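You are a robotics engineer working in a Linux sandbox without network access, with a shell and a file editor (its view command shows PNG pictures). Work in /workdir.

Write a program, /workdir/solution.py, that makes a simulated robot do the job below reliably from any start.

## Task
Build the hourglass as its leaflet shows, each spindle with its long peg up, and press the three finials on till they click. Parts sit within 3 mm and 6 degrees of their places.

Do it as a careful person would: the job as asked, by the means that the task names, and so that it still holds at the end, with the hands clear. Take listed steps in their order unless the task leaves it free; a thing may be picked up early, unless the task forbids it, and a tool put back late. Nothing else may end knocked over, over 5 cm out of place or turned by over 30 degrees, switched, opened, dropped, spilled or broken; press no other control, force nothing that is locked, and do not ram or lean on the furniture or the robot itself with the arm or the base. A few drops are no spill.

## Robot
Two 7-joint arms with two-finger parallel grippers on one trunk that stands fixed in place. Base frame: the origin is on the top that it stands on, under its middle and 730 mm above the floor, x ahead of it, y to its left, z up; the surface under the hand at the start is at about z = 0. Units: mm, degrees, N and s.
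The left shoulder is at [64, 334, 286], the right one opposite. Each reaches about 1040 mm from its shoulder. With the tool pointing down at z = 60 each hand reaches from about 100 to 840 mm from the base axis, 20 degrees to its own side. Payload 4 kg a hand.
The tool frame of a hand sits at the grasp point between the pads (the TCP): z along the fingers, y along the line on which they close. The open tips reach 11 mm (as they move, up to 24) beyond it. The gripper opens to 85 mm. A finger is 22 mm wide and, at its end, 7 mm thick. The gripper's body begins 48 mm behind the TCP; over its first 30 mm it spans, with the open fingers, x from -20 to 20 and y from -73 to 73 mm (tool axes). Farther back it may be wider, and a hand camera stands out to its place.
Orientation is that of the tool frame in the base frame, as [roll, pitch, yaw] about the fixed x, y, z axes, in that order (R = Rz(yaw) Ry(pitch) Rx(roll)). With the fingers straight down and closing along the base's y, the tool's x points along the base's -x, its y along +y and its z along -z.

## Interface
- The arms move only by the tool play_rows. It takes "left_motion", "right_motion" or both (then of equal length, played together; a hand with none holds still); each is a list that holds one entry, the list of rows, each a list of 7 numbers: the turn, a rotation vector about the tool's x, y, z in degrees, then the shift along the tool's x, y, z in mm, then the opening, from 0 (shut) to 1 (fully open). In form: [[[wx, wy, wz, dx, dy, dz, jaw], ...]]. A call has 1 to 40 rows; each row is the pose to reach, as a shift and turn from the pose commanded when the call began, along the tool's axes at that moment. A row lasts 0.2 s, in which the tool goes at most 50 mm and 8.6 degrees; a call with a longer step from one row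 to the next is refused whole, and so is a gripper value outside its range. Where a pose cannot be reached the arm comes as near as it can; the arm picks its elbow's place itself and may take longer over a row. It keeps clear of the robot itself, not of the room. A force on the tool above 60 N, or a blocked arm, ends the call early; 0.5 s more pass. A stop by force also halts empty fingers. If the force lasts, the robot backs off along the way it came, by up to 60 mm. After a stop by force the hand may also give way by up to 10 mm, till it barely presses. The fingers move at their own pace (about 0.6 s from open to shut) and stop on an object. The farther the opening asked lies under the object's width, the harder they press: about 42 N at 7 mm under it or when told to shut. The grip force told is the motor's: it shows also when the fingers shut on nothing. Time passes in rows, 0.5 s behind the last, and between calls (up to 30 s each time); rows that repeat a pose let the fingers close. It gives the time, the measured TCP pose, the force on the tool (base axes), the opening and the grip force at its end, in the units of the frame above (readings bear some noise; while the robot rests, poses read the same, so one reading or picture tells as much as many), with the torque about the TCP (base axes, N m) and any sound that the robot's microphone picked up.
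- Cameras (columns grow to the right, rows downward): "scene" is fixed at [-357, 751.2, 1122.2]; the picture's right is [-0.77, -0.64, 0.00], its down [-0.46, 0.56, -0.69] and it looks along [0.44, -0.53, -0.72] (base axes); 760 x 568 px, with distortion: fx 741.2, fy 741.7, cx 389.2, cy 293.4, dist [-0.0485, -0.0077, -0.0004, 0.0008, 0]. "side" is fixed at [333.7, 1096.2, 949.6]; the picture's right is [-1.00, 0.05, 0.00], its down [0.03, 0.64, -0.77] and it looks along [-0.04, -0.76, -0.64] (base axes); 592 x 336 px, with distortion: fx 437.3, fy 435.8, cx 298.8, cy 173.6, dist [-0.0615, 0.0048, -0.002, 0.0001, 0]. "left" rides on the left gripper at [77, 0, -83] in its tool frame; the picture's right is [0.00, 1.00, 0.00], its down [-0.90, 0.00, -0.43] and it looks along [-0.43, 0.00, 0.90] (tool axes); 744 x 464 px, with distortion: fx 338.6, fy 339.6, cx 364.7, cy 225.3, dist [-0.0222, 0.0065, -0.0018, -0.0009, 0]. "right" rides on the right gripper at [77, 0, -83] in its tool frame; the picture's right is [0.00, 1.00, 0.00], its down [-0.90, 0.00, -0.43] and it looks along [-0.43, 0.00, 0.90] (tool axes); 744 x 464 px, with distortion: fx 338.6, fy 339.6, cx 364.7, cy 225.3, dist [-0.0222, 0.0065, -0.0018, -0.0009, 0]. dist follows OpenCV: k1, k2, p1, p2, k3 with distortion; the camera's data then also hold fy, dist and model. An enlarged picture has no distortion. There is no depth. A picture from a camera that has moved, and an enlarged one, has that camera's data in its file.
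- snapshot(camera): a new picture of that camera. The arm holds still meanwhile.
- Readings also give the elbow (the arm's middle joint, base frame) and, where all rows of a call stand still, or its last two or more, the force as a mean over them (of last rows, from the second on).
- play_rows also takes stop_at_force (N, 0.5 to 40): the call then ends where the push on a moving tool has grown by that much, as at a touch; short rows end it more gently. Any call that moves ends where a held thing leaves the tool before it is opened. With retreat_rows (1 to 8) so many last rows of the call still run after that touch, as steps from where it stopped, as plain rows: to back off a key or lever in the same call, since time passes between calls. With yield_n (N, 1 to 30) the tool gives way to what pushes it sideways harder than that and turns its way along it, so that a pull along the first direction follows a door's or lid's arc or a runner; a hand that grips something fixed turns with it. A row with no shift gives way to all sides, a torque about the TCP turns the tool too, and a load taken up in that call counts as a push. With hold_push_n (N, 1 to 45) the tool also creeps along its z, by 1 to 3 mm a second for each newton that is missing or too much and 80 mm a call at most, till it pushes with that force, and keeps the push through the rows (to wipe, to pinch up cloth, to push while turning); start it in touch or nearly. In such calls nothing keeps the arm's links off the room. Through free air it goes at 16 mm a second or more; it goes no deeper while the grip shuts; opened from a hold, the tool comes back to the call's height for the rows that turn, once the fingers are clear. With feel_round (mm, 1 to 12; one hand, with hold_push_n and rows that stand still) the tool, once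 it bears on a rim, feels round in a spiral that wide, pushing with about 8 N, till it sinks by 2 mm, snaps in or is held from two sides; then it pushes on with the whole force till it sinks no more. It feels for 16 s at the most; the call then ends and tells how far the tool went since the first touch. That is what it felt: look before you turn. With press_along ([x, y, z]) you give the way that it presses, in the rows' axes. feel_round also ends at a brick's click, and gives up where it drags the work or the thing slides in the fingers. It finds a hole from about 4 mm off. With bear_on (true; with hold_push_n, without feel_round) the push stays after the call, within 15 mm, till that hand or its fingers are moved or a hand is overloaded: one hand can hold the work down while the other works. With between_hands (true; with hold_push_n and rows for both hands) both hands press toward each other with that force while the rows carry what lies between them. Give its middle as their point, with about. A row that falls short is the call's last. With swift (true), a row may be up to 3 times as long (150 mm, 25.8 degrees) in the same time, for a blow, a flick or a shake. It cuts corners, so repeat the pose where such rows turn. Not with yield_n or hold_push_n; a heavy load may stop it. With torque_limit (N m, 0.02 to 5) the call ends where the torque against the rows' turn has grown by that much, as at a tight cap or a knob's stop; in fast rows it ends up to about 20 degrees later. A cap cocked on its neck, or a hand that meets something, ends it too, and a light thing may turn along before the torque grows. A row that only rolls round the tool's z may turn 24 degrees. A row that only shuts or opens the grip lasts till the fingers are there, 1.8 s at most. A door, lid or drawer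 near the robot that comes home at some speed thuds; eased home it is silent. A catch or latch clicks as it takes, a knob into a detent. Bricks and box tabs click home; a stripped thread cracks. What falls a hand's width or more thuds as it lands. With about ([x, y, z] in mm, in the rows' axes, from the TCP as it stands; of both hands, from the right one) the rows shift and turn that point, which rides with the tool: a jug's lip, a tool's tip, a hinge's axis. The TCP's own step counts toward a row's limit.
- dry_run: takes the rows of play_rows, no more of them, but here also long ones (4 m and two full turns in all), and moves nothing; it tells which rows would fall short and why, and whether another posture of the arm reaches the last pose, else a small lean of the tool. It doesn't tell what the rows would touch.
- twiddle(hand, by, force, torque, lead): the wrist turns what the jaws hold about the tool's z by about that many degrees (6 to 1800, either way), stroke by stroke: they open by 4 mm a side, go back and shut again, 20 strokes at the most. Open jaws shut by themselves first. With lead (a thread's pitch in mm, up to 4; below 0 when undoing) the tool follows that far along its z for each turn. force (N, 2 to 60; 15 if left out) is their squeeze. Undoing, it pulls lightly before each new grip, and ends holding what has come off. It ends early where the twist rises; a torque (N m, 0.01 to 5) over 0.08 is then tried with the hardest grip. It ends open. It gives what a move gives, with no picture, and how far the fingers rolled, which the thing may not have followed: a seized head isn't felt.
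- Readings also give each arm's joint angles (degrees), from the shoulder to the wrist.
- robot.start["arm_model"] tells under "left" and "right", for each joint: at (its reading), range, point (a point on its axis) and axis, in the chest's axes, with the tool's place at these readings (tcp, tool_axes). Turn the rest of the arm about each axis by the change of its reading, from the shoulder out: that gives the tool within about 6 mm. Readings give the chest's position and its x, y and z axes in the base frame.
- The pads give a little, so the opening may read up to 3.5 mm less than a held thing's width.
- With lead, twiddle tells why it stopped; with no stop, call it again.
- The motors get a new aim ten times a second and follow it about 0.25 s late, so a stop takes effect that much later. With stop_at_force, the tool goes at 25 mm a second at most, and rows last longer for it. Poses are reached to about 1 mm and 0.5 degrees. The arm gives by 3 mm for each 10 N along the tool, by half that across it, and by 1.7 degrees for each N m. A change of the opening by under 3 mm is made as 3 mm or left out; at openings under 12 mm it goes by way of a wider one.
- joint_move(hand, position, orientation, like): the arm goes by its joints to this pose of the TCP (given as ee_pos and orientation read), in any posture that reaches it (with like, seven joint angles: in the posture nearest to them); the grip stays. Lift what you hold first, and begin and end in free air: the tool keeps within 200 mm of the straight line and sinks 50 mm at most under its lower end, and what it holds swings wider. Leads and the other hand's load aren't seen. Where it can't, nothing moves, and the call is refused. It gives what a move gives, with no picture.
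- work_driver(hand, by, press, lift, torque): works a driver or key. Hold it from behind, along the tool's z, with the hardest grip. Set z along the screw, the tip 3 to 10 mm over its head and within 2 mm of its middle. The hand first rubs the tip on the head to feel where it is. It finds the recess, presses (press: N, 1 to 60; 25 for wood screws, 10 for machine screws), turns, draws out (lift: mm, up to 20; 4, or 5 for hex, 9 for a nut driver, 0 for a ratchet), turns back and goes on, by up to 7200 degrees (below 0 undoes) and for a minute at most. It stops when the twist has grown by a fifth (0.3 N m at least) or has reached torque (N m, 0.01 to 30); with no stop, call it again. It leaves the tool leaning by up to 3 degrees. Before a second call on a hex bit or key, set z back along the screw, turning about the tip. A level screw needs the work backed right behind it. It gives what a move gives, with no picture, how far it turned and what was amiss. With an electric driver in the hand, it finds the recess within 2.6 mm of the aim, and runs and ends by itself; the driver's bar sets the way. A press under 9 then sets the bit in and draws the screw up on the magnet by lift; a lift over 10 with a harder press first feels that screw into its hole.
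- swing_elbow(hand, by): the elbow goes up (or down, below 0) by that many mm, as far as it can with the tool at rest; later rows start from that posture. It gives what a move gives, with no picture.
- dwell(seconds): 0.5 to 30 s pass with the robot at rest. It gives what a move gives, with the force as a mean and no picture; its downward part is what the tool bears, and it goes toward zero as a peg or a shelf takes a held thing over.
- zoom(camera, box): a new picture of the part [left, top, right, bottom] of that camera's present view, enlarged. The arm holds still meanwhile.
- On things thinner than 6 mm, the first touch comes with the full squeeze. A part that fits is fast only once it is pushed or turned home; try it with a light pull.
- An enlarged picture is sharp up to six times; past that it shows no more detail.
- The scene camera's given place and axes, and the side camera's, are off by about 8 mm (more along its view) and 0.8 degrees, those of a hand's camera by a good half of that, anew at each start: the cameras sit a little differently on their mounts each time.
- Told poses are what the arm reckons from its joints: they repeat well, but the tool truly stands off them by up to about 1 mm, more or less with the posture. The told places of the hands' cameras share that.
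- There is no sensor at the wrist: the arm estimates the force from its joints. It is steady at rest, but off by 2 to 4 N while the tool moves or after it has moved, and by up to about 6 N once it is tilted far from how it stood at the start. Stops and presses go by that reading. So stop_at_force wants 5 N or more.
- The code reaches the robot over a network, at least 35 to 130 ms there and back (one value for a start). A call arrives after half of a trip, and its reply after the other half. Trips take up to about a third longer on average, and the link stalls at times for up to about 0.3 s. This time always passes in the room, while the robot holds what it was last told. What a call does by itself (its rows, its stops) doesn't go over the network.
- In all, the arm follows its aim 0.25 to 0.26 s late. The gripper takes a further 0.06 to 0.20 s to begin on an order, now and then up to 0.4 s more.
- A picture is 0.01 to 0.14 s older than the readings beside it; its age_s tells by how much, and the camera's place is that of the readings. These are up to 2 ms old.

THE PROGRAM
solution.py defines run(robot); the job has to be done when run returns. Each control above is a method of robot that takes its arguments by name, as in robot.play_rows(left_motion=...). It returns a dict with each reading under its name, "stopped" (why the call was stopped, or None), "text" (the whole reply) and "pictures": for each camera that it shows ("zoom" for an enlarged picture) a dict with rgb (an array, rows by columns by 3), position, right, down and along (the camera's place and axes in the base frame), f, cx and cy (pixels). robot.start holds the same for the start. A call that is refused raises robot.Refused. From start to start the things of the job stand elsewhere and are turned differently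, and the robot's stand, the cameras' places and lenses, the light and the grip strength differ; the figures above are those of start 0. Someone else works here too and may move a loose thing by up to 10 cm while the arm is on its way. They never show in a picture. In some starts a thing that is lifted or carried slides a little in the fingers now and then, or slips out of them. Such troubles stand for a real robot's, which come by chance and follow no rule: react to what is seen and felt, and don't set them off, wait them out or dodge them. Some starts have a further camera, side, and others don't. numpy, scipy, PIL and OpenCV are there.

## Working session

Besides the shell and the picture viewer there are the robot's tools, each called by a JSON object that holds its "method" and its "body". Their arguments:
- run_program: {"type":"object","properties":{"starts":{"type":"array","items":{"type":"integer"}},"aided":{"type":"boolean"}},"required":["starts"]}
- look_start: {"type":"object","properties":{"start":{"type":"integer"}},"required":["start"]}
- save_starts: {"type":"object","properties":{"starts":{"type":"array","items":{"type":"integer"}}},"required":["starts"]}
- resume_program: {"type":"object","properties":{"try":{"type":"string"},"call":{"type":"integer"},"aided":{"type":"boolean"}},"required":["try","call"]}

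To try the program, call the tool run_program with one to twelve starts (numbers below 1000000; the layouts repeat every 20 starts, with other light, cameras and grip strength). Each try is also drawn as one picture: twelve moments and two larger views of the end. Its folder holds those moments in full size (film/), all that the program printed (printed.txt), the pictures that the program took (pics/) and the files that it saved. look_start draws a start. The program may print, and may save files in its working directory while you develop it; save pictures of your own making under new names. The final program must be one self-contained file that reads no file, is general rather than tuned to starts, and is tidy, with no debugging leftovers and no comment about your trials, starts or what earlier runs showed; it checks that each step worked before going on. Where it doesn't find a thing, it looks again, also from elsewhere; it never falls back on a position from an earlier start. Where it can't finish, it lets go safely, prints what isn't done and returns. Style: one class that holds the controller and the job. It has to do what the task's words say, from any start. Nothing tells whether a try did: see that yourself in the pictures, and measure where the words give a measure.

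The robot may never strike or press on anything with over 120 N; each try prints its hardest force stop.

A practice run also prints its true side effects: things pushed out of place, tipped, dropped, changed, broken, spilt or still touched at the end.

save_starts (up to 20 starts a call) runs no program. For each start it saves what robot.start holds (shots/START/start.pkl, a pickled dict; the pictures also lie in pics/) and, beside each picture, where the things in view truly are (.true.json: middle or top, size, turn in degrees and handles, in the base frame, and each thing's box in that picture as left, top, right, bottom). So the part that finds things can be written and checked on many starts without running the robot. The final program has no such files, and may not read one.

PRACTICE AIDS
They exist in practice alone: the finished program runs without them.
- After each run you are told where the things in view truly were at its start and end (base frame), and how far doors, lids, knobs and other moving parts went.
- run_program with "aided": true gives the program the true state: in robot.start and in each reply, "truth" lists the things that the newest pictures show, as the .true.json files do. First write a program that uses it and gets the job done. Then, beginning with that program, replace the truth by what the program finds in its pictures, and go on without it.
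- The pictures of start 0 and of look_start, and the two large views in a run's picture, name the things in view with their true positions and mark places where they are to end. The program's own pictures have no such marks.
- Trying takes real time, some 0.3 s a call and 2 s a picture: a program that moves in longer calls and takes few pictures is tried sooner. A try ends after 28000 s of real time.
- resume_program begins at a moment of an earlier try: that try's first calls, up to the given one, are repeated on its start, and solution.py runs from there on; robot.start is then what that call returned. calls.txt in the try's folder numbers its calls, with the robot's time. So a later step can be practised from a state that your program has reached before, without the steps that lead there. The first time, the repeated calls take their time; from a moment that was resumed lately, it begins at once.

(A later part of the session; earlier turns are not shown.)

```bash
cd /workdir && ls -la . src dev && wc -l src/*.py && cat src/10_head.py
```

```text
.:
total 120
drwxr-xr-x  9 agent agent  4096 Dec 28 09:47 .
drwxr-xr-x 22 root  root   4096 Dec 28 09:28 ..
drwxr-xr-x  2 agent agent  4096 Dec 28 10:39 dev
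drwxr-xr-x  2 agent agent  4096 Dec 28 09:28 pics
drwxr-xr-x 28 agent agent  4096 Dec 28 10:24 runs
drwxr-xr-x 22 agent agent  4096 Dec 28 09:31 shots
-rw-r--r--  1 agent agent 83370 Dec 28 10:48 solution.py
drwxr-xr-x  2 agent agent  4096 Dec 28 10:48 src
drwxr-xr-x  3 agent agent  4096 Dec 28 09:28 start0
drwxr-xr-x  3 agent agent  4096 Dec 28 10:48 v

dev:
total 124
drwxr-xr-x 2 agent agent 4096 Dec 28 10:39 .
drwxr-xr-x 9 agent agent 4096 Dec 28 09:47 ..
-rw-r--r-- 1 agent agent 2840 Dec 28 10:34 ba.py
-rw-r--r-- 1 agent agent  972 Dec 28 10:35 ba2.py
-rw-r--r-- 1 agent agent 4492 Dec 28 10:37 ba3.py
-rw-r--r-- 1 agent agent 2238 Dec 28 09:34 base0.py
-rwxr-xr-x 1 agent agent   62 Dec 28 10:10 build.sh
-rw-r--r-- 1 agent agent 1579 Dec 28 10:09 col.py
-rw-r--r-- 1 agent agent 2730 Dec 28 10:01 coll1.py
-rw-r--r-- 1 agent agent 1759 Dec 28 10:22 coll2.py
-rw-r--r-- 1 agent agent 1186 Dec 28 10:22 dt1.py
-rw-r--r-- 1 agent agent 1422 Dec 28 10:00 fake.py
-rw-r--r-- 1 agent agent 1250 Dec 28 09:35 geo.py
-rw-r--r-- 1 agent agent 2510 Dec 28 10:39 harness.py
-rw-r--r-- 1 agent agent 9096 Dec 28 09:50 job0.py
-rw-r--r-- 1 agent agent 2405 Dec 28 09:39 kin.py
-rw-r--r-- 1 agent agent  267 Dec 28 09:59 lay.py
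-rw-r--r-- 1 agent agent  790 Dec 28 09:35 m1.py
-rw-r--r-- 1 agent agent 1502 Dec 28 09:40 m2.py
-rw-r--r-- 1 agent agent  755 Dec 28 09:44 m3.py
-rw-r--r-- 1 agent agent  821 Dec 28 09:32 mont.py
-rw-r--r-- 1 agent agent 1305 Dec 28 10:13 pf1.py
-rw-r--r-- 1 agent agent 2561 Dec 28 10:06 st1.py
-rw-r--r-- 1 agent agent 1319 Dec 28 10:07 st2.py
-rw-r--r-- 1 agent agent 1717 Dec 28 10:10 st3.py
-rw-r--r-- 1 agent agent  747 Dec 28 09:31 summ.py
-rw-r--r-- 1 agent agent  966 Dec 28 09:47 t_kin.py
-rw-r--r-- 1 agent agent 2498 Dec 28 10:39 vis.py

src:
total 104
drwxr-xr-x 2 agent agent  4096 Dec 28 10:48 .
drwxr-xr-x 9 agent agent  4096 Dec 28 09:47 ..
-rw-r--r-- 1 agent agent 13042 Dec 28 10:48 10_head.py
-rw-r--r-- 1 agent agent  7170 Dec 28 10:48 15_shapes.py
-rw-r--r-- 1 agent agent  9402 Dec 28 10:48 20_vision.py
-rw-r--r-- 1 agent agent  5702 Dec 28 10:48 22_fit.py
-rw-r--r-- 1 agent agent 15964 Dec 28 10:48 30_motion.py
-rw-r--r-- 1 agent agent 16635 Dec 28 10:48 40_look.py
-rw-r--r-- 1 agent agent 15455 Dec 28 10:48 50_job.py
  287 src/10_head.py
  119 src/15_shapes.py
  176 src/20_vision.py
   92 src/22_fit.py
  293 src/30_motion.py
  261 src/40_look.py
  267 src/50_job.py
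 1495 total
"""Builds the hourglass: cork seat, sand glass, three spindles, top and three finials on the foot.

Lengths are in mm and angles in degrees. A pose is a 4 x 4 matrix in the base frame. Every part is
a solid of revolution; its own z runs along its axis and points up in the finished hourglass.
"""
import contextlib
import functools
import itertools
import re
from types import SimpleNamespace

import cv2
import numpy as np
from scipy.ndimage import gaussian_filter1d
from scipy.spatial import cKDTree
from scipy.spatial.transform import Rotation

HANDS = ('left', 'right')
OTHER = {'left': 'right', 'right': 'left'}
UP = np.array([0.0, 0.0, 1.0])

# The parts. Each has its origin in the middle of its underside; a spindle has it in its middle bead.
HOLE_CIRCLE = 45.0
FOOT_FACE, RECESS_FLOOR, SEAT_FLOOR, TOP_FACE = 22.0, 17.0, 5.0, 16.0
SHOULDER, SHORT_TIP, LONG_TIP, CRADLE_HEIGHT = 70.0, -81.0, 96.0, 21.0
DISCS = ('foot', 'top')
COUNTS = {'foot': 1, 'seat': 1, 'glass': 1, 'spindle': 3, 'top': 1, 'finial': 3}
BULK = {  # cylinders that enclose a part: radius, from, to
    'foot': [(61, 0, 22)],
    'seat': [(19, 0, 14)],
    'glass': [(27, 10, 134), (14, 0, 144)],
    'spindle': [(9, -70, 70), (5, -81, 96)],
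    'top': [(61, 0, 16), (14, 16, 32)],
    'finial': [(11, 0, 25)],
}
GRIP = {  # width between the pads, height of the point that they hold, its depth behind the tips, lowest place of a tip
    'seat': (38, 14.5, 10, 6.5), 'glass': (53.5, 112, 18, 0), 'spindle': (17.5, 62, 10, -70), 'top': (27.5, 25, 10, 18.5),
    'finial': (21.5, 12, 10, 2),
}
DEPTH = {'seat': 5, 'glass': 9, 'spindle': 11, 'top': 26, 'finial': 10}  # how far a part sinks in, or onto, its hosts
HOSTS = {'seat': ['foot'], 'glass': ['foot', 'seat'], 'spindle': ['foot'], 'top': ['foot', 'spindle', 'glass'],
         'finial': ['top', 'spindle']}
ATTEMPTS = 20  # actions that one step of the leaflet may take
TILTS = (0, 12, -12, 24, -24, 36, -36, 46, -46)

# The hand in its tool frame, without the fingers, as balls: x, y, z, radius.
HAND_BALLS = [(0, 0, -275, 50), (0, 0, -235, 44), (0, 0, -195, 42), (0, 0, -160, 42), (0, 0, -125, 43),
              (0, 18, -76, 29), (0, -18, -76, 29), (58, 30, -155, 28), (58, 0, -155, 28), (58, -30, -155, 28),
              (80, 0, -99, 24), (-44, 0, -101, 26)]
JAW_SPAN = 85.0

SILL = (80, 390, 475)  # how far a window sill may stand out from a wall, and between which heights
STATIONS = [(450, 50), (130, -150), (130, 180), (380, -550), (400, 450), (80, -650), (300, -900), (100, 600), (550, -300)]


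# ---------------------------------------------------------------------------------------- geometry

def turn(vector):
    """Rotation matrix, or matrices, of rotation vectors in degrees."""
    return Rotation.from_rotvec(vector, degrees=True).as_matrix()


def pose_of(place=(0, 0, 0), rotation=np.eye(3)):
    pose = np.eye(4)
    pose[:3, :3], pose[:3, 3] = rotation, place
    return pose


def spin(angle):
    """A turn about z, as a pose."""
    return pose_of(rotation=turn([0, 0, angle]))


def shifted(pose, by):
    return pose_of(pose[:3, 3] + by, pose[:3, :3])


def carry_over(pose, points):
    return np.asarray(points, float) @ pose[:3, :3].T + pose[:3, 3]


def unit(vector):
    return vector / np.linalg.norm(vector, axis=-1, keepdims=True)


def axes_from(z, x):
    """The rotation with this z and with its x as near as may be to the given one."""
    z = unit(np.asarray(z, float))
    y = unit(np.cross(z, x))
    return np.c_[np.cross(y, z), y, z]


def angle_between(a, b):
    return np.degrees(np.arccos(np.clip(unit(a) @ unit(b), -1, 1)))


def gap_between(a, b):
    """Shift and turn from one pose to another, in the axes of the first."""
    step = np.linalg.inv(a) @ b
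    return step[:3, 3], Rotation.from_matrix(step[:3, :3]).as_rotvec(degrees=True)


def yaw_of(pose):
    return np.degrees(np.arctan2(pose[1, 0], pose[0, 0]))


def cylinder(name, pose, radius, low, high):
    return name, pose @ pose_of([0, 0, (low + high) / 2]), (0, 0, (high - low) / 2, radius)


def block(name, low, high, pose=np.eye(4)):
    low, high = np.array(low, float), np.array(high, float)
    return name, pose @ pose_of((low + high) / 2), (*np.abs(high - low) / 2, 0)


def distance_to_solid(points, solid):
    """Signed distance of points from an upright cylinder or a block."""
    _, pose, size = solid
    over = np.abs((points - pose[:3, 3]) @ pose[:3, :3]) - size[:3]
    x, y, z = over[..., 0], over[..., 1], over[..., 2]
    flat = np.hypot(np.maximum(x, 0), np.maximum(y, 0)) + np.minimum(np.maximum(x, y), 0) - size[3]
    return np.hypot(np.maximum(flat, 0), np.maximum(z, 0)) + np.minimum(np.maximum(flat, z), 0)


# -------------------------------------------------------------------------------------- kinematics

def arm_from_model(model, chest):
    """The arm stretched out: the steps from joint to joint, and which way each joint turns."""
    rotation, shift, points, axes = np.eye(3), np.zeros(3), [], []
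    for point, axis, reading in zip(np.array(model['point']), unit(np.array(model['axis'])), model['at']):
        points.append(rotation @ point + shift)
        axes.append(rotation @ axis)
        back = turn(-reading * axis)
        shift, rotation = rotation @ (point - back @ point) + shift, rotation @ back
    points = np.array(points + [rotation @ model['tcp'] + shift]) + chest
    return SimpleNamespace(
        steps=np.diff(points, axis=0, prepend=0), signs=np.round(np.sum(axes, axis=1)), limits=np.array(model['range']),
        tool=np.round(rotation @ np.array(model['tool_axes']).T), shoulder=np.r_[points[0, :2], points[1, 2]],
        lengths=np.diff(points[1::2, 2]))


def joint_turns(joint, angles):
    """The joints turn about z and y by turns."""
    i, k = ((0, 1), (2, 0))[joint % 2]
    rotations = np.tile(np.eye(3), (len(angles), 1, 1))
    rotations[:, i, i] = rotations[:, k, k] = np.cos(angles)
    rotations[:, k, i], rotations[:, i, k] = np.sin(angles), -np.sin(angles)
    return rotations


def forward(arm, postures):
    """Tool poses, joint places and joint axes of a stack of postures."""
    angles = np.radians(np.atleast_2d(postures)) * arm.signs
    rotation, place, places, axes = np.tile(np.eye(3), (len(angles), 1, 1)), 0, [], []
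    for joint in range(7):
        place = place + rotation @ arm.steps[joint]
        places.append(place)
        axes.append(rotation[:, :, 2 - joint % 2] * arm.signs[joint])
        rotation = rotation @ joint_turns(joint, angles[:, joint])
    tools = np.tile(np.eye(4), (len(angles), 1, 1))
    tools[:, :3, :3], tools[:, :3, 3] = rotation @ arm.tool, place + rotation @ arm.steps[7]
    return tools, np.stack(places, 1), np.stack(axes, 1)


def follow(arm, postures, goals, rounds=5):
    """The nearest postures that put the tool at the goals, and whether they get there."""
    for _ in range(rounds):
        tools, places, axes = forward(arm, postures)
        twist = Rotation.from_matrix(goals[:, :3, :3] @ tools[:, :3, :3].transpose(0, 2, 1)).as_rotvec()
        miss = np.c_[goals[:, :3, 3] - tools[:, :3, 3], 300 * twist]
        effect = np.concatenate([np.cross(axes, tools[:, None, :3, 3] - places), 300 * axes], 2)
        pull = np.linalg.solve(effect.transpose(0, 2, 1) @ effect + 25 * np.eye(6), miss[..., None])
        postures = postures + np.clip(np.degrees(effect @ pull)[..., 0], -20, 20)
    return postures, np.linalg.norm(miss, axis=1) < 1


def rough_postures(arm, goals, swings=np.arange(-80, 81, 20)):
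    """Postures for each goal with the elbow swung round, and the index of the goal of each."""
    upper, fore, hand = arm.lengths
    reach = goals[:, :3, 3] - hand * goals[:, :3, 2] - arm.shoulder
    span = np.linalg.norm(reach, axis=1)
    within = np.flatnonzero((span > upper - fore + 1) & (span < upper + fore - 1))
    grid = np.meshgrid(within, np.radians(swings), [1, -1], [1, -1], indexing='ij')
    index, swing, lean, cock = (values.ravel() for values in grid)
    along, span = unit(reach[index]), span[index, None]
    side = unit(np.cross(UP, along) + 1e-9)
    out = np.cross(along, side) * np.cos(swing)[:, None] + side * np.sin(swing)[:, None]
    ahead = (upper ** 2 - fore ** 2 + span ** 2) / (2 * span)
    elbow = along * ahead + out * np.sqrt(upper ** 2 - ahead ** 2)
    rotation, angles = np.tile(np.eye(3), (len(index), 1, 1)), []
    for link, sign in ((elbow, lean), (along * span - elbow, 1), (goals[index, :3, 2], cock)):
        x, y, z = np.einsum('nji,nj->in', rotation, unit(link))
        angles += [np.arctan2(sign * y, sign * x), sign * np.arccos(np.clip(z, -1, 1))]
        rotation = rotation @ joint_turns(0, angles[-2]) @ joint_turns(1, angles[-1])
    rest = rotation.transpose(0, 2, 1) @ goals[index, :3, :3] @ arm.tool.T
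    angles.append(np.arctan2(rest[:, 1, 0], rest[:, 0, 0]))
    return np.degrees(np.stack(angles, 1)) * arm.signs, index


def joint_room(arm, postures):
    """How far each joint is from its nearer end."""
    return np.minimum(postures - arm.limits[:, 0], arm.limits[:, 1] - postures)


def awkwardness(arm, postures):
    """The cost of being near a joint's end, or near a stretched elbow or wrist."""
    ends = np.maximum([25, 15, 25, 12, 25, 15, 25] - joint_room(arm, postures), 0).sum(1)
    return 2 * ends + np.maximum(25 - np.abs(postures[:, 5]), 0) + 2 * np.maximum(25 - postures[:, 3], 0)


def tip_reach(opening):
    """How far the finger tips stand beyond the TCP: they swing on 57 mm links."""
    return np.sqrt(57 ** 2 - (opening / 2 - 7) ** 2) - 32.8


def hand_balls(opening, load=None):
    """The hand as balls in the tool frame, and which of them are finger tips or the held part."""
    half, tip = opening / 2, tip_reach(opening)
    links = [(0, side * y, z, radius) for side in (1, -1) for y, z, radius in
             ((51 + half / 6, -75, 21), (half + 26, tip - 52, 19), (half + 9, tip - 44, 17))]
    tips = [(x, side * (half + 6.5), tip - back, 8) for side in (1, -1) for x in (5, -5) for back in (7, 18, 29)]
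    if load is not None:
        tips += [(*carry_over(load.pose, ball[:3]), ball[3]) for ball in part_balls(load.kind)]
    balls = np.array(HAND_BALLS + links + tips, float)
    return balls, np.arange(len(balls)) >= len(balls) - len(tips)


def finger_blocks(tool, opening):
    """The fingers as blocks, to tell what they hide."""
    half, tip = opening / 2, tip_reach(opening)
    return [block('finger', [-width, side * (half + near), tip - far], [width, side * (half + out), tip - back], tool)
            for side in (1, -1) for width, near, out, back, far in ((11.5, 0.3, 14, -1, 40), (19, 0, 45, 38, 90))]


def centre_of(kind, pose):
    return carry_over(pose, [0, 0, np.mean(BULK[kind][0][1:])])


def overlapping(*parts):
    """Whether two parts would take up the same room."""
    return any(distance_to_solid(centre_of(one.kind, one.pose), cylinder('', two.pose, *BULK[two.kind][0])) < 5
               for one, two in itertools.permutations(parts))


def part_balls(kind):
    radius, low, high = BULK[kind][0]
    if kind == 'top':
        return [(*turn([0, 0, angle]) @ [47, 0, 7], 16) for angle in range(0, 360, 30)]
    low, high = (SHORT_TIP, LONG_TIP) if kind == 'spindle' else (low, high)
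    count = int(np.ceil((high - low) / radius / 1.5))
    return [(0, 0, z, radius + 1) for z in np.linspace(low, high, 2 * count + 1)[1::2]]


def lowest_tip(tool, width):
    """The height of the lowest corner of the finger tips."""
    corners = [[x, y, tip_reach(width)] for x in (-11, 11) for y in (-width / 2 - 7, width / 2 + 7)]
    return carry_over(tool, corners)[:, 2].min()


def grasp_on(kind, tilt):
    """The tool's pose on a part. At tilt 0 it comes from the upper end; it tilts about the closing line."""
    width, height, depth, lowest = GRIP[kind]
    if kind == 'spindle' and abs(tilt) == 90:
        height = -7.5
    rotation = np.diag([1.0, -1, -1]) @ turn([0, tilt, 0])
    tool = pose_of(height * UP - rotation[:, 2] * (tip_reach(width) - depth), rotation)
    return shifted(tool, UP * max(lowest - lowest_tip(tool, width), 0)) if abs(tilt) <= 90 else tool


def aligned(kind, pose, like):
    """A part's pose, turned about its axis as near to another as its symmetry allows."""
    if kind in DISCS:
        return max((pose @ spin(angle) for angle in (0, 120, 240)), key=lambda turned: turned[:3, 0] @ like[:3, 0])
    return pose_of(pose[:3, 3], axes_from(pose[:3, 2], like[:3, 0]))


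def aligned_grasp(rest, roll, load):
    """The tool's pose with which a held part takes a rest, with the closing line level."""
    across = np.linalg.inv(load.pose)[:3, 1]
    return rest @ spin(roll + 90 - np.degrees(np.arctan2(across[1], across[0]))) @ np.linalg.inv(load.pose)


def gaps_to_balls(centres, radii, others, other_radii):
    """The least gap between each set of balls and some further balls."""
    squares = (centres ** 2).sum(2)[..., None] + (others ** 2).sum(1) - 2 * centres @ others.T
    return (np.sqrt(np.maximum(squares, 0)) - radii[:, None] - other_radii).min((1, 2))
```

```bash
cd /workdir && cat src/15_shapes.py src/20_vision.py
```

```text
# -------------------------------------------------------------------------------------------- shapes

def mirrored(half, about):
    return [(radius, 2 * about - height) for radius, height in reversed(half)] + half


TURNING = [(9, 0.7), (8.1, 2.8), (6.6, 4.5), (6.7, 5.3), (7.9, 9.2), (8.6, 13.8), (8.2, 19.1), (6.7, 27.7), (5.6, 34.4),
           (5.3, 41.5), (5.8, 43.7), (7.4, 45.3), (8.4, 47), (8.4, 48.6), (7.6, 50.2), (6.1, 51.6), (9, 53.7), (9, 69.8),
           (5, 69.8)]
BULB = [(3.4, 72.1), (8.4, 77.6), (14.7, 84.2), (20.7, 93.5), (25.5, 104.3), (26.9, 112), (25.7, 120.1), (22.2, 127.3),
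        (14, 133.7), (13.8, 143), (12.9, 144), (0, 144)]
MOULDING = [(60.6, -14), (61.2, -11), (60.7, -8.2), (59.7, -6.6), (58.1, -5.4), (59.2, -2.4), (57.6, 0)]
PROFILES = {  # radius and height, from the middle of the underside round to the middle of the upper side
    'foot': [(0, 4), (56.3, 4.2), (59.1, 5.9), *np.add(MOULDING, [0, FOOT_FACE]), (20.1, 22), (19.1, 21), (19.1, 17.1), (0, 17)],
    'top': [(0, 0), (58, 0), *np.add(MOULDING, [0, TOP_FACE]), (20, 16), (13.7, 18), (13.8, 27), (12.5, 30.8), (0, 32)],
    'seat': [(0, 0), (17.8, 0), (18.8, 0.8), (18.9, 14), (15.4, 14), (14.4, 12.9), (14.5, 5), (0, 5)],
    'glass': mirrored(BULB, 72),
    'sand': [(0, 9.5), (12.2, 9.5), (21.2, 17.5), (24.2, 23.4), (25.7, 32.3), (0, 44.6)],
    'spindle': [(0, -81), (3.6, -81), (4.9, -79.9), *mirrored(TURNING, 0), (4.9, 94.4), (3.4, 95.7), (0, 95.7)],
    'finial': [(0, 0), (10, 0), (10.7, 0.5), (10.9, 9.1), (8.7, 10.5), (9.7, 13), (10.2, 16), (9.3, 19.8), (7.2, 22.9),
               (3.6, 24.8), (0, 25)],
    'blind hole': [(7, 22), (5.95, 22), (5.05, 21.1)],
    'through hole': [(7, 16), (5.45, 16), (5.45, 15)],
}
HOLES = [spin(angle) @ pose_of([HOLE_CIRCLE, 0, 0]) for angle in (0, 120, 240)]
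DETAILS = {'foot': [('blind hole', hole) for hole in HOLES], 'top': [('through hole', hole) for hole in HOLES],
           'glass': [('sand', np.eye(4))]}
OPAQUE = {'glass': 'sand'}
LEAFLET = [  # the steps in their order: a kind of part and its place on the foot
    ('seat', pose_of(UP * RECESS_FLOOR)),
    ('glass', pose_of(UP * (RECESS_FLOOR + SEAT_FLOOR))),
    *(('spindle', shifted(hole, UP * (FOOT_FACE + SHOULDER))) for hole in HOLES),
    ('top', pose_of(UP * (FOOT_FACE + 2 * SHOULDER))),
    *(('finial', shifted(hole, UP * (FOOT_FACE + 2 * SHOULDER + TOP_FACE))) for hole in HOLES),
]

SHADES = {  # least and greatest warmth, rosiness and lightness against the table
    'foot': ((0.08, 0.03, -1.3), (0.85, 0.35, 0.4)), 'top': ((0.08, 0.03, -1.3), (0.85, 0.35, 0.4)),
    'seat': ((0.35, -0.2, -0.8), (1.1, -0.01, 0.4)), 'finial': ((0.45, -0.1, -1), (1.4, 0.15, 0.4)),
    'spindle': ((0.12, -0.25, -0.25), (0.65, -0.03, 1.5)), 'glass': ((-1, -0.15, -0.6), (-0.08, 0.15, 1)),
}
LEAST_SHARE = {'foot': 0.42, 'top': 0.42, 'seat': 0.48, 'glass': 0.35, 'spindle': 0.5, 'finial': 0.52}
GOOD_SHARE = {'top': 0.65, 'seat': 0.65, 'glass': 0.5, 'spindle': 0.65, 'finial': 0.7}
RESTS = {  # how a part may lie on the table: the height of its origin and its tilt, the usual way first
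    'foot': [(0, 0)], 'top': [(0, 0)], 'seat': [(0, 0), (14, 180), (19, 90)], 'glass': [(0, 0), (27, 90)],
    'spindle': [(CRADLE_HEIGHT, 90), (9, 90)], 'finial': [(0, 0), (11, 90)],
}


def at_rest(kind, pose):
    """A pose set exactly to the rest that it is close to, if there is one."""
    axis, centre = pose[:3, 2], centre_of(kind, pose)
    for height, tilt in RESTS[kind]:
        rotation = axes_from(turn([0, 0, np.degrees(np.arctan2(axis[1], axis[0]))]) @ turn([0, tilt, 0]) @ UP, pose[:3, 0])
        rest = pose_of(UP * height, rotation)
        step = centre - centre_of(kind, rest)
        if abs(step[2]) < 3.5 and angle_between(axis, rotation[:, 2]) < 200 / np.ptp(BULK[kind][0][1:] + (2 * BULK[kind][0][0],)):
            return shifted(rest, step * [1, 1, 0])
    return pose


def look_alikes(kind, pose):
    """What a part that was seen from afar may really be."""
    if kind == 'spindle':
        return [(kind, pose), (kind, pose @ pose_of(UP * (SHORT_TIP + LONG_TIP), turn([180, 0, 0])))]
    return [(other, pose) for other in (DISCS if kind in DISCS else [kind])]


@functools.cache
def rings_of(shape):
    corners = cv2.convexHull(np.array(PROFILES[shape], np.float32))[:, 0]
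    return np.concatenate([turn([[0, 0, angle] for angle in range(0, 360, 15)]) @ [radius, 0, height] for radius, height in corners])


@functools.cache
def surface_of(shape):
    """Samples of a profile's sides, samples of its rims, and a map of what lies inside it."""
    profile = np.array(PROFILES[shape], float)
    steps = np.diff(profile, axis=0)
    normals, spacing = unit(steps[:, ::-1] * [1, -1]), 0.8 + profile[:, 0].max() / 35
    sides = [(*start + step * share, *normal) for start, step, normal in zip(profile, steps, normals) if normal[0]
             for share in np.linspace(0, 1, 2 * int(np.ceil(np.linalg.norm(step) / spacing)) + 1)[1::2]]
    rims = [(*corner, angle, *before, *after) for corner, before, after in zip(profile[1:], normals, normals[1:])
            for angle in np.linspace(0, 2 * np.pi, int(2 * np.pi * corner[0] / spacing), endpoint=False)]
    inside = cv2.fillPoly(np.zeros((1000, 260), np.uint8), [np.round((profile + [0, 100]) * 4).astype(np.int32)], 1)
    return np.array(sides).T, np.array(rims).T, inside > 0


def within(shape, pose, points):
    x, y, z = np.moveaxis((points - pose[:3, 3]) @ pose[:3, :3], -1, 0)
    return surface_of(shape)[2][np.clip(4 * z + 400.5, 0, 999).astype(int), np.minimum(4 * np.hypot(x, y) + 0.5, 259).astype(int)]


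def edges_of(shape, pose, eye):
    """Points on the outlines and creases that a shape turns to an eye, and the way across each."""
    sides, rims, _ = surface_of(shape)
    eye = (eye - pose[:3, 3]) @ pose[:3, :3]
    bearing, reach = np.arctan2(eye[1], eye[0]), np.hypot(eye[0], eye[1]) + 1e-6

    def ring(radius, height, angle):
        return np.c_[radius * np.cos(angle), radius * np.sin(angle), height]

    radius, height, out, up = sides
    cosine = (radius - up / out * (eye[2] - height)) / reach
    radius, height, out, up, cosine = np.tile(np.vstack([sides, cosine])[:, np.abs(cosine) < 1], 2)
    angle = bearing + np.arccos(cosine) * np.repeat([1, -1], len(cosine) // 2)
    points, across = ring(radius, height, angle), ring(out, up, angle)
    radius, height, angle, *normals = rims
    first, second = (out * (reach * np.cos(angle - bearing) - radius) + up * (eye[2] - height) > 0
                     for out, up in (normals[:2], normals[2:]))
    sharp = normals[0] * normals[2] + normals[1] * normals[3] < 0.77
    corners, outward = ring(radius, height, angle), ring(normals[0] + normals[2], normals[1] + normals[3], angle)
    square = unit(np.cross(ring(1, 0 * angle, angle + np.pi / 2), eye - corners))
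    square *= np.sign((square * outward).sum(1, keepdims=True) + 1e-9)
    shown = (first != second) | (first & sharp)
    points, across, outward = np.r_[points, corners[shown]], np.r_[across, square[shown]], np.r_[across, unit(outward[shown])]
    return carry_over(pose, points), across @ pose[:3, :3].T, outward @ pose[:3, :3].T


# ------------------------------------------------------------------------------------------ pictures

def camera_pose(picture):
    axes = np.array([picture['right'], picture['down'], picture['along']]).T
    return pose_of(picture['position'], Rotation.from_matrix(axes).as_matrix())


def lens_of(picture):
    return np.array([[picture['f'], 0, picture['cx']], [0, picture.get('fy', picture['f']), picture['cy']], [0, 0, 1]])


def view_of(picture):
    """A picture without distortion, as warmth (red over blue), rosiness (both over green) and lightness."""
    lens, rgb = lens_of(picture), np.asarray(picture['rgb'], np.float32)
    maps = cv2.initUndistortRectifyMap(lens, np.array(picture.get('dist', [0.0] * 5)), None, lens, rgb.shape[1::-1], 5)
    logs = np.log(np.maximum(cv2.remap(rgb, *maps, cv2.INTER_CUBIC, borderMode=cv2.BORDER_REPLICATE), 0) + 6)
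    shades = logs @ np.array([[1, 1, 1 / 3], [0, -2, 1 / 3], [-1, 1, 1 / 3]], np.float32)
    return SimpleNamespace(lens=lens, pose=camera_pose(picture), shades=shades)


def project(view, points):
    seen = (points - view.pose[:3, 3]) @ view.pose[:3, :3] @ view.lens.T
    return seen[..., :2] / np.maximum(seen[..., 2:], 1)


def rays(view, pixels):
    """Directions in the base frame, one unit deep each."""
    return np.concatenate([pixels, np.ones_like(pixels[..., :1])], -1) @ (view.pose[:3, :3] @ np.linalg.inv(view.lens)).T


def on_level(view, pixels, height):
    along = rays(view, pixels)
    return view.pose[:3, 3] + along * (height - view.pose[2, 3]) / np.minimum(along[..., 2:], -1e-3)


def in_picture(view, pixels):
    return ((pixels > 2) & (pixels < np.array(view.shades.shape[1::-1]) - 3)).all(-1)


def covered_by(view, centres, radii):
    """The pixels that these balls hide."""
    height, width = view.shades.shape[:2]
    along = unit(rays(view, np.dstack(np.meshgrid(np.arange(1.5, width, 4), np.arange(1.5, height, 4)))))
    ranges = np.linalg.norm(centres - view.pose[:3, 3], axis=1)
    out = ranges > radii + 10
    covered = along @ (centres[out] - view.pose[:3, 3]).T > np.sqrt(ranges[out] ** 2 - radii[out] ** 2)
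    return cv2.resize(covered.any(2).astype(np.uint8), (width, height), interpolation=cv2.INTER_NEAREST) > 0


def stereo_points(view, others):
    """The points of the room that a view and some others from nearby places agree on."""
    def texture(view):
        light = cv2.GaussianBlur(view.shades[..., 2], (0, 0), 1)
        return (light - cv2.GaussianBlur(light, (0, 0), 5)) * ~view.blind

    def pooled(values):
        return cv2.GaussianBlur(values, (0, 0), 3)

    fixed, nearness = texture(view)[::2, ::2], np.linspace(1 / 1400, 1 / 140, 90)
    power, scores = pooled(fixed ** 2), np.zeros((len(nearness), *fixed.shape), np.float32)
    for other in others:
        moving, step = texture(other), np.linalg.inv(other.pose) @ view.pose
        for score, value in zip(scores, nearness):
            warp = other.lens @ (step[:3, :3] + np.outer(step[:3, 3], [0, 0, value])) @ np.linalg.inv(view.lens)
            warped = cv2.warpPerspective(moving, warp * [2, 2, 1], fixed.shape[::-1],
                                         flags=cv2.INTER_LINEAR | cv2.WARP_INVERSE_MAP)
            score += pooled(fixed * warped) / np.sqrt(power * pooled(warped ** 2) + 1e-12) / len(others)
    peak = scores.argmax(0).clip(1, len(nearness) - 2)
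    before, best, after = (np.take_along_axis(scores, peak[None] + side, 0)[0] for side in (-1, 0, 1))
    rival = np.where(np.abs(np.arange(len(nearness))[:, None, None] - peak) > 3, scores, -1).max(0)
    sure = (best > 0.72) & (1 - rival > 2 * (1 - best) + 0.05) & ~view.blind[::2, ::2]
    levels = np.where(sure, 16 * (peak + summit(before, best, after)), 0).astype(np.int16)
    rows, columns = np.nonzero(cv2.filterSpeckles(levels, 0, 80, 12)[0])
    depths = 1 / np.interp(levels[rows, columns] / 16, np.arange(len(nearness)), nearness)
    return view.pose[:3, 3] + rays(view, 2.0 * np.c_[columns, rows]) * depths[:, None]


def summit(before, here, after):
    """Where a parabola through three neighbouring values peaks."""
    return np.clip((before - after) / (2 * (before + after - 2 * here) - 1e-9), -1, 1)


def walls_among(points):
    """Heading and distance of the room's walls, and whether each was seen or only lies beyond all that was."""
    cells = 10 * np.unique(np.round(points[(points[:, 2] > 60) & (points[:, 2] < 380), :2] / 10), axis=0)

    def wall(heading):
        counts, edges = np.histogram(cells @ turn([0, 0, heading])[:2, 0], np.arange(300, 1500, 5))
        beyond = np.r_[np.cumsum(counts[::-1])[::-1][7:], np.zeros(7)]
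        scores = np.convolve(counts, np.ones(4), 'same') - np.minimum(beyond, 0.25 * beyond + 30)
        return scores.max(), edges[scores.argmax()]

    main = max(range(-100, 101), key=lambda heading: wall(heading)[0])
    walls = []
    for heading in range(main - 180, main + 181, 90):
        if abs(heading) < 125:
            score, distance = wall(heading)
            seen = np.quantile(points[points[:, 2] > -20, :2] @ turn([0, 0, heading])[:2, 0], 0.995)
            walls.append((heading, distance, True) if score > 50 and distance > seen - 60 else (heading, seen + 200, False))
    return walls


def against_table(view):
    """The shades of a view less those of the table round about."""
    gain, zero = np.array([100, 100, 40], np.float32), np.array([128, 128, 0], np.float32)
    coarse = np.clip(view.shades * gain + zero, 0, 255).astype(np.uint8)
    coarse[view.blind] = np.median(coarse[~view.blind], 0)
    window = int(min(40 * view.lens[0, 0] / view.pose[2, 3], 60)) * 2 + 1
    table = cv2.resize(cv2.medianBlur(coarse[::4, ::4], window), view.blind.shape[::-1])
    return (cv2.GaussianBlur(view.shades, (0, 0), 1) - (table - zero) / gain) * ~view.blind[..., None]


def blobs_in(view):
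    """Patches that stand out from the table: the convex outline and the shade of each."""
    shades = against_table(view)
    warmth, rose = shades[..., 0], cv2.GaussianBlur(shades[..., 1], (0, 0), 1.5)
    for mask in (warmth > 0.12, warmth > 0.22, warmth > 0.4, warmth > 0.65, rose > 0.05, rose < -0.05,
                 warmth < -0.08, warmth < -0.2):
        mask = cv2.morphologyEx(mask.astype(np.uint8), cv2.MORPH_OPEN, np.ones((3, 3)))
        count, labels, boxes, _ = cv2.connectedComponentsWithStats(mask)
        for label, (left, top, width, height, area) in enumerate(boxes[1:], 1):
            if area > 30:
                rows, columns = np.nonzero(labels[top:top + height, left:left + width] == label) + np.array([[top], [left]])
                outline = cv2.convexHull(np.c_[columns, rows].astype(np.float32))[:, 0]
                if area > 0.4 * cv2.contourArea(outline) > 0:
                    yield outline, np.median(shades[rows, columns], 0)


def outline_of(view, kind, pose):
    """The convex outline of what is opaque of a part."""
    return cv2.convexHull(project(view, carry_over(pose, rings_of(OPAQUE.get(kind, kind)))).astype(np.float32))[:, 0]


def middle_of(outline):
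    moments = cv2.moments(outline)
    return np.array([moments['m10'], moments['m01']]) / max(moments['m00'], 1e-6)


def sightings(view, wanted):
    """The poses in which parts would look like the blobs of a view: overlap, kind, pose, best first.

    wanted: for each kind, the rests to try.
    """
    found = []
    for outline, shade in blobs_in(view):
        middle, area = middle_of(outline), cv2.contourArea(outline)
        for kind, rests in wanted.items():
            if not ((shade > SHADES[kind][0]) & (shade < SHADES[kind][1])).all():
                continue
            for height, tilt in rests:
                flat = on_level(view, outline, height)[:, :2]
                lengthwise = np.linalg.svd(flat - flat.mean(0))[2][0]
                turns = [0, 180] if kind == 'spindle' else range(0, 360, 15) if 10 < tilt < 170 else [0]
                for angle in np.degrees(np.arctan2(lengthwise[1], lengthwise[0])) + np.array(turns):
                    pose = pose_of(on_level(view, middle, height), turn([0, 0, angle]) @ turn([0, tilt, 0]))
                    for _ in range(3):
                        expected = outline_of(view, kind, pose)
                        pose[:3, 3] = on_level(view, project(view, pose[:3, 3]) + middle - middle_of(expected), height)
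                        if not 0.3 < cv2.contourArea(expected) / area < 3:
                            break
                    else:
                        common = cv2.intersectConvexConvex(expected, outline)[0]
                        found.append((common / (area + cv2.contourArea(expected) - common), kind, pose))
    return sorted((sighting for sighting in found if sighting[0] > 0.6), key=lambda sighting: -sighting[0])


def turned_to_holes(view, kind, pose):
    """A disc's pose, turned so that its holes lie on the darkest spots."""
    angles = np.arange(0, 360, 1.5)
    spots = [[HOLE_CIRCLE + x, y, FOOT_FACE if kind == 'foot' else TOP_FACE] for x in (-2, 0, 2) for y in (-2, 0, 2)]
    pixels = project(view, np.array([carry_over(pose @ spin(angle), spots) for angle in angles])).astype(np.float32)
    light = cv2.remap(view.shades[..., 2], pixels, None, cv2.INTER_LINEAR, borderMode=cv2.BORDER_REPLICATE).mean(1)
    light -= (np.roll(light, 9) + np.roll(light, -9)) / 2
    return pose @ spin(angles[light.reshape(3, -1).sum(0).argmin()])
```

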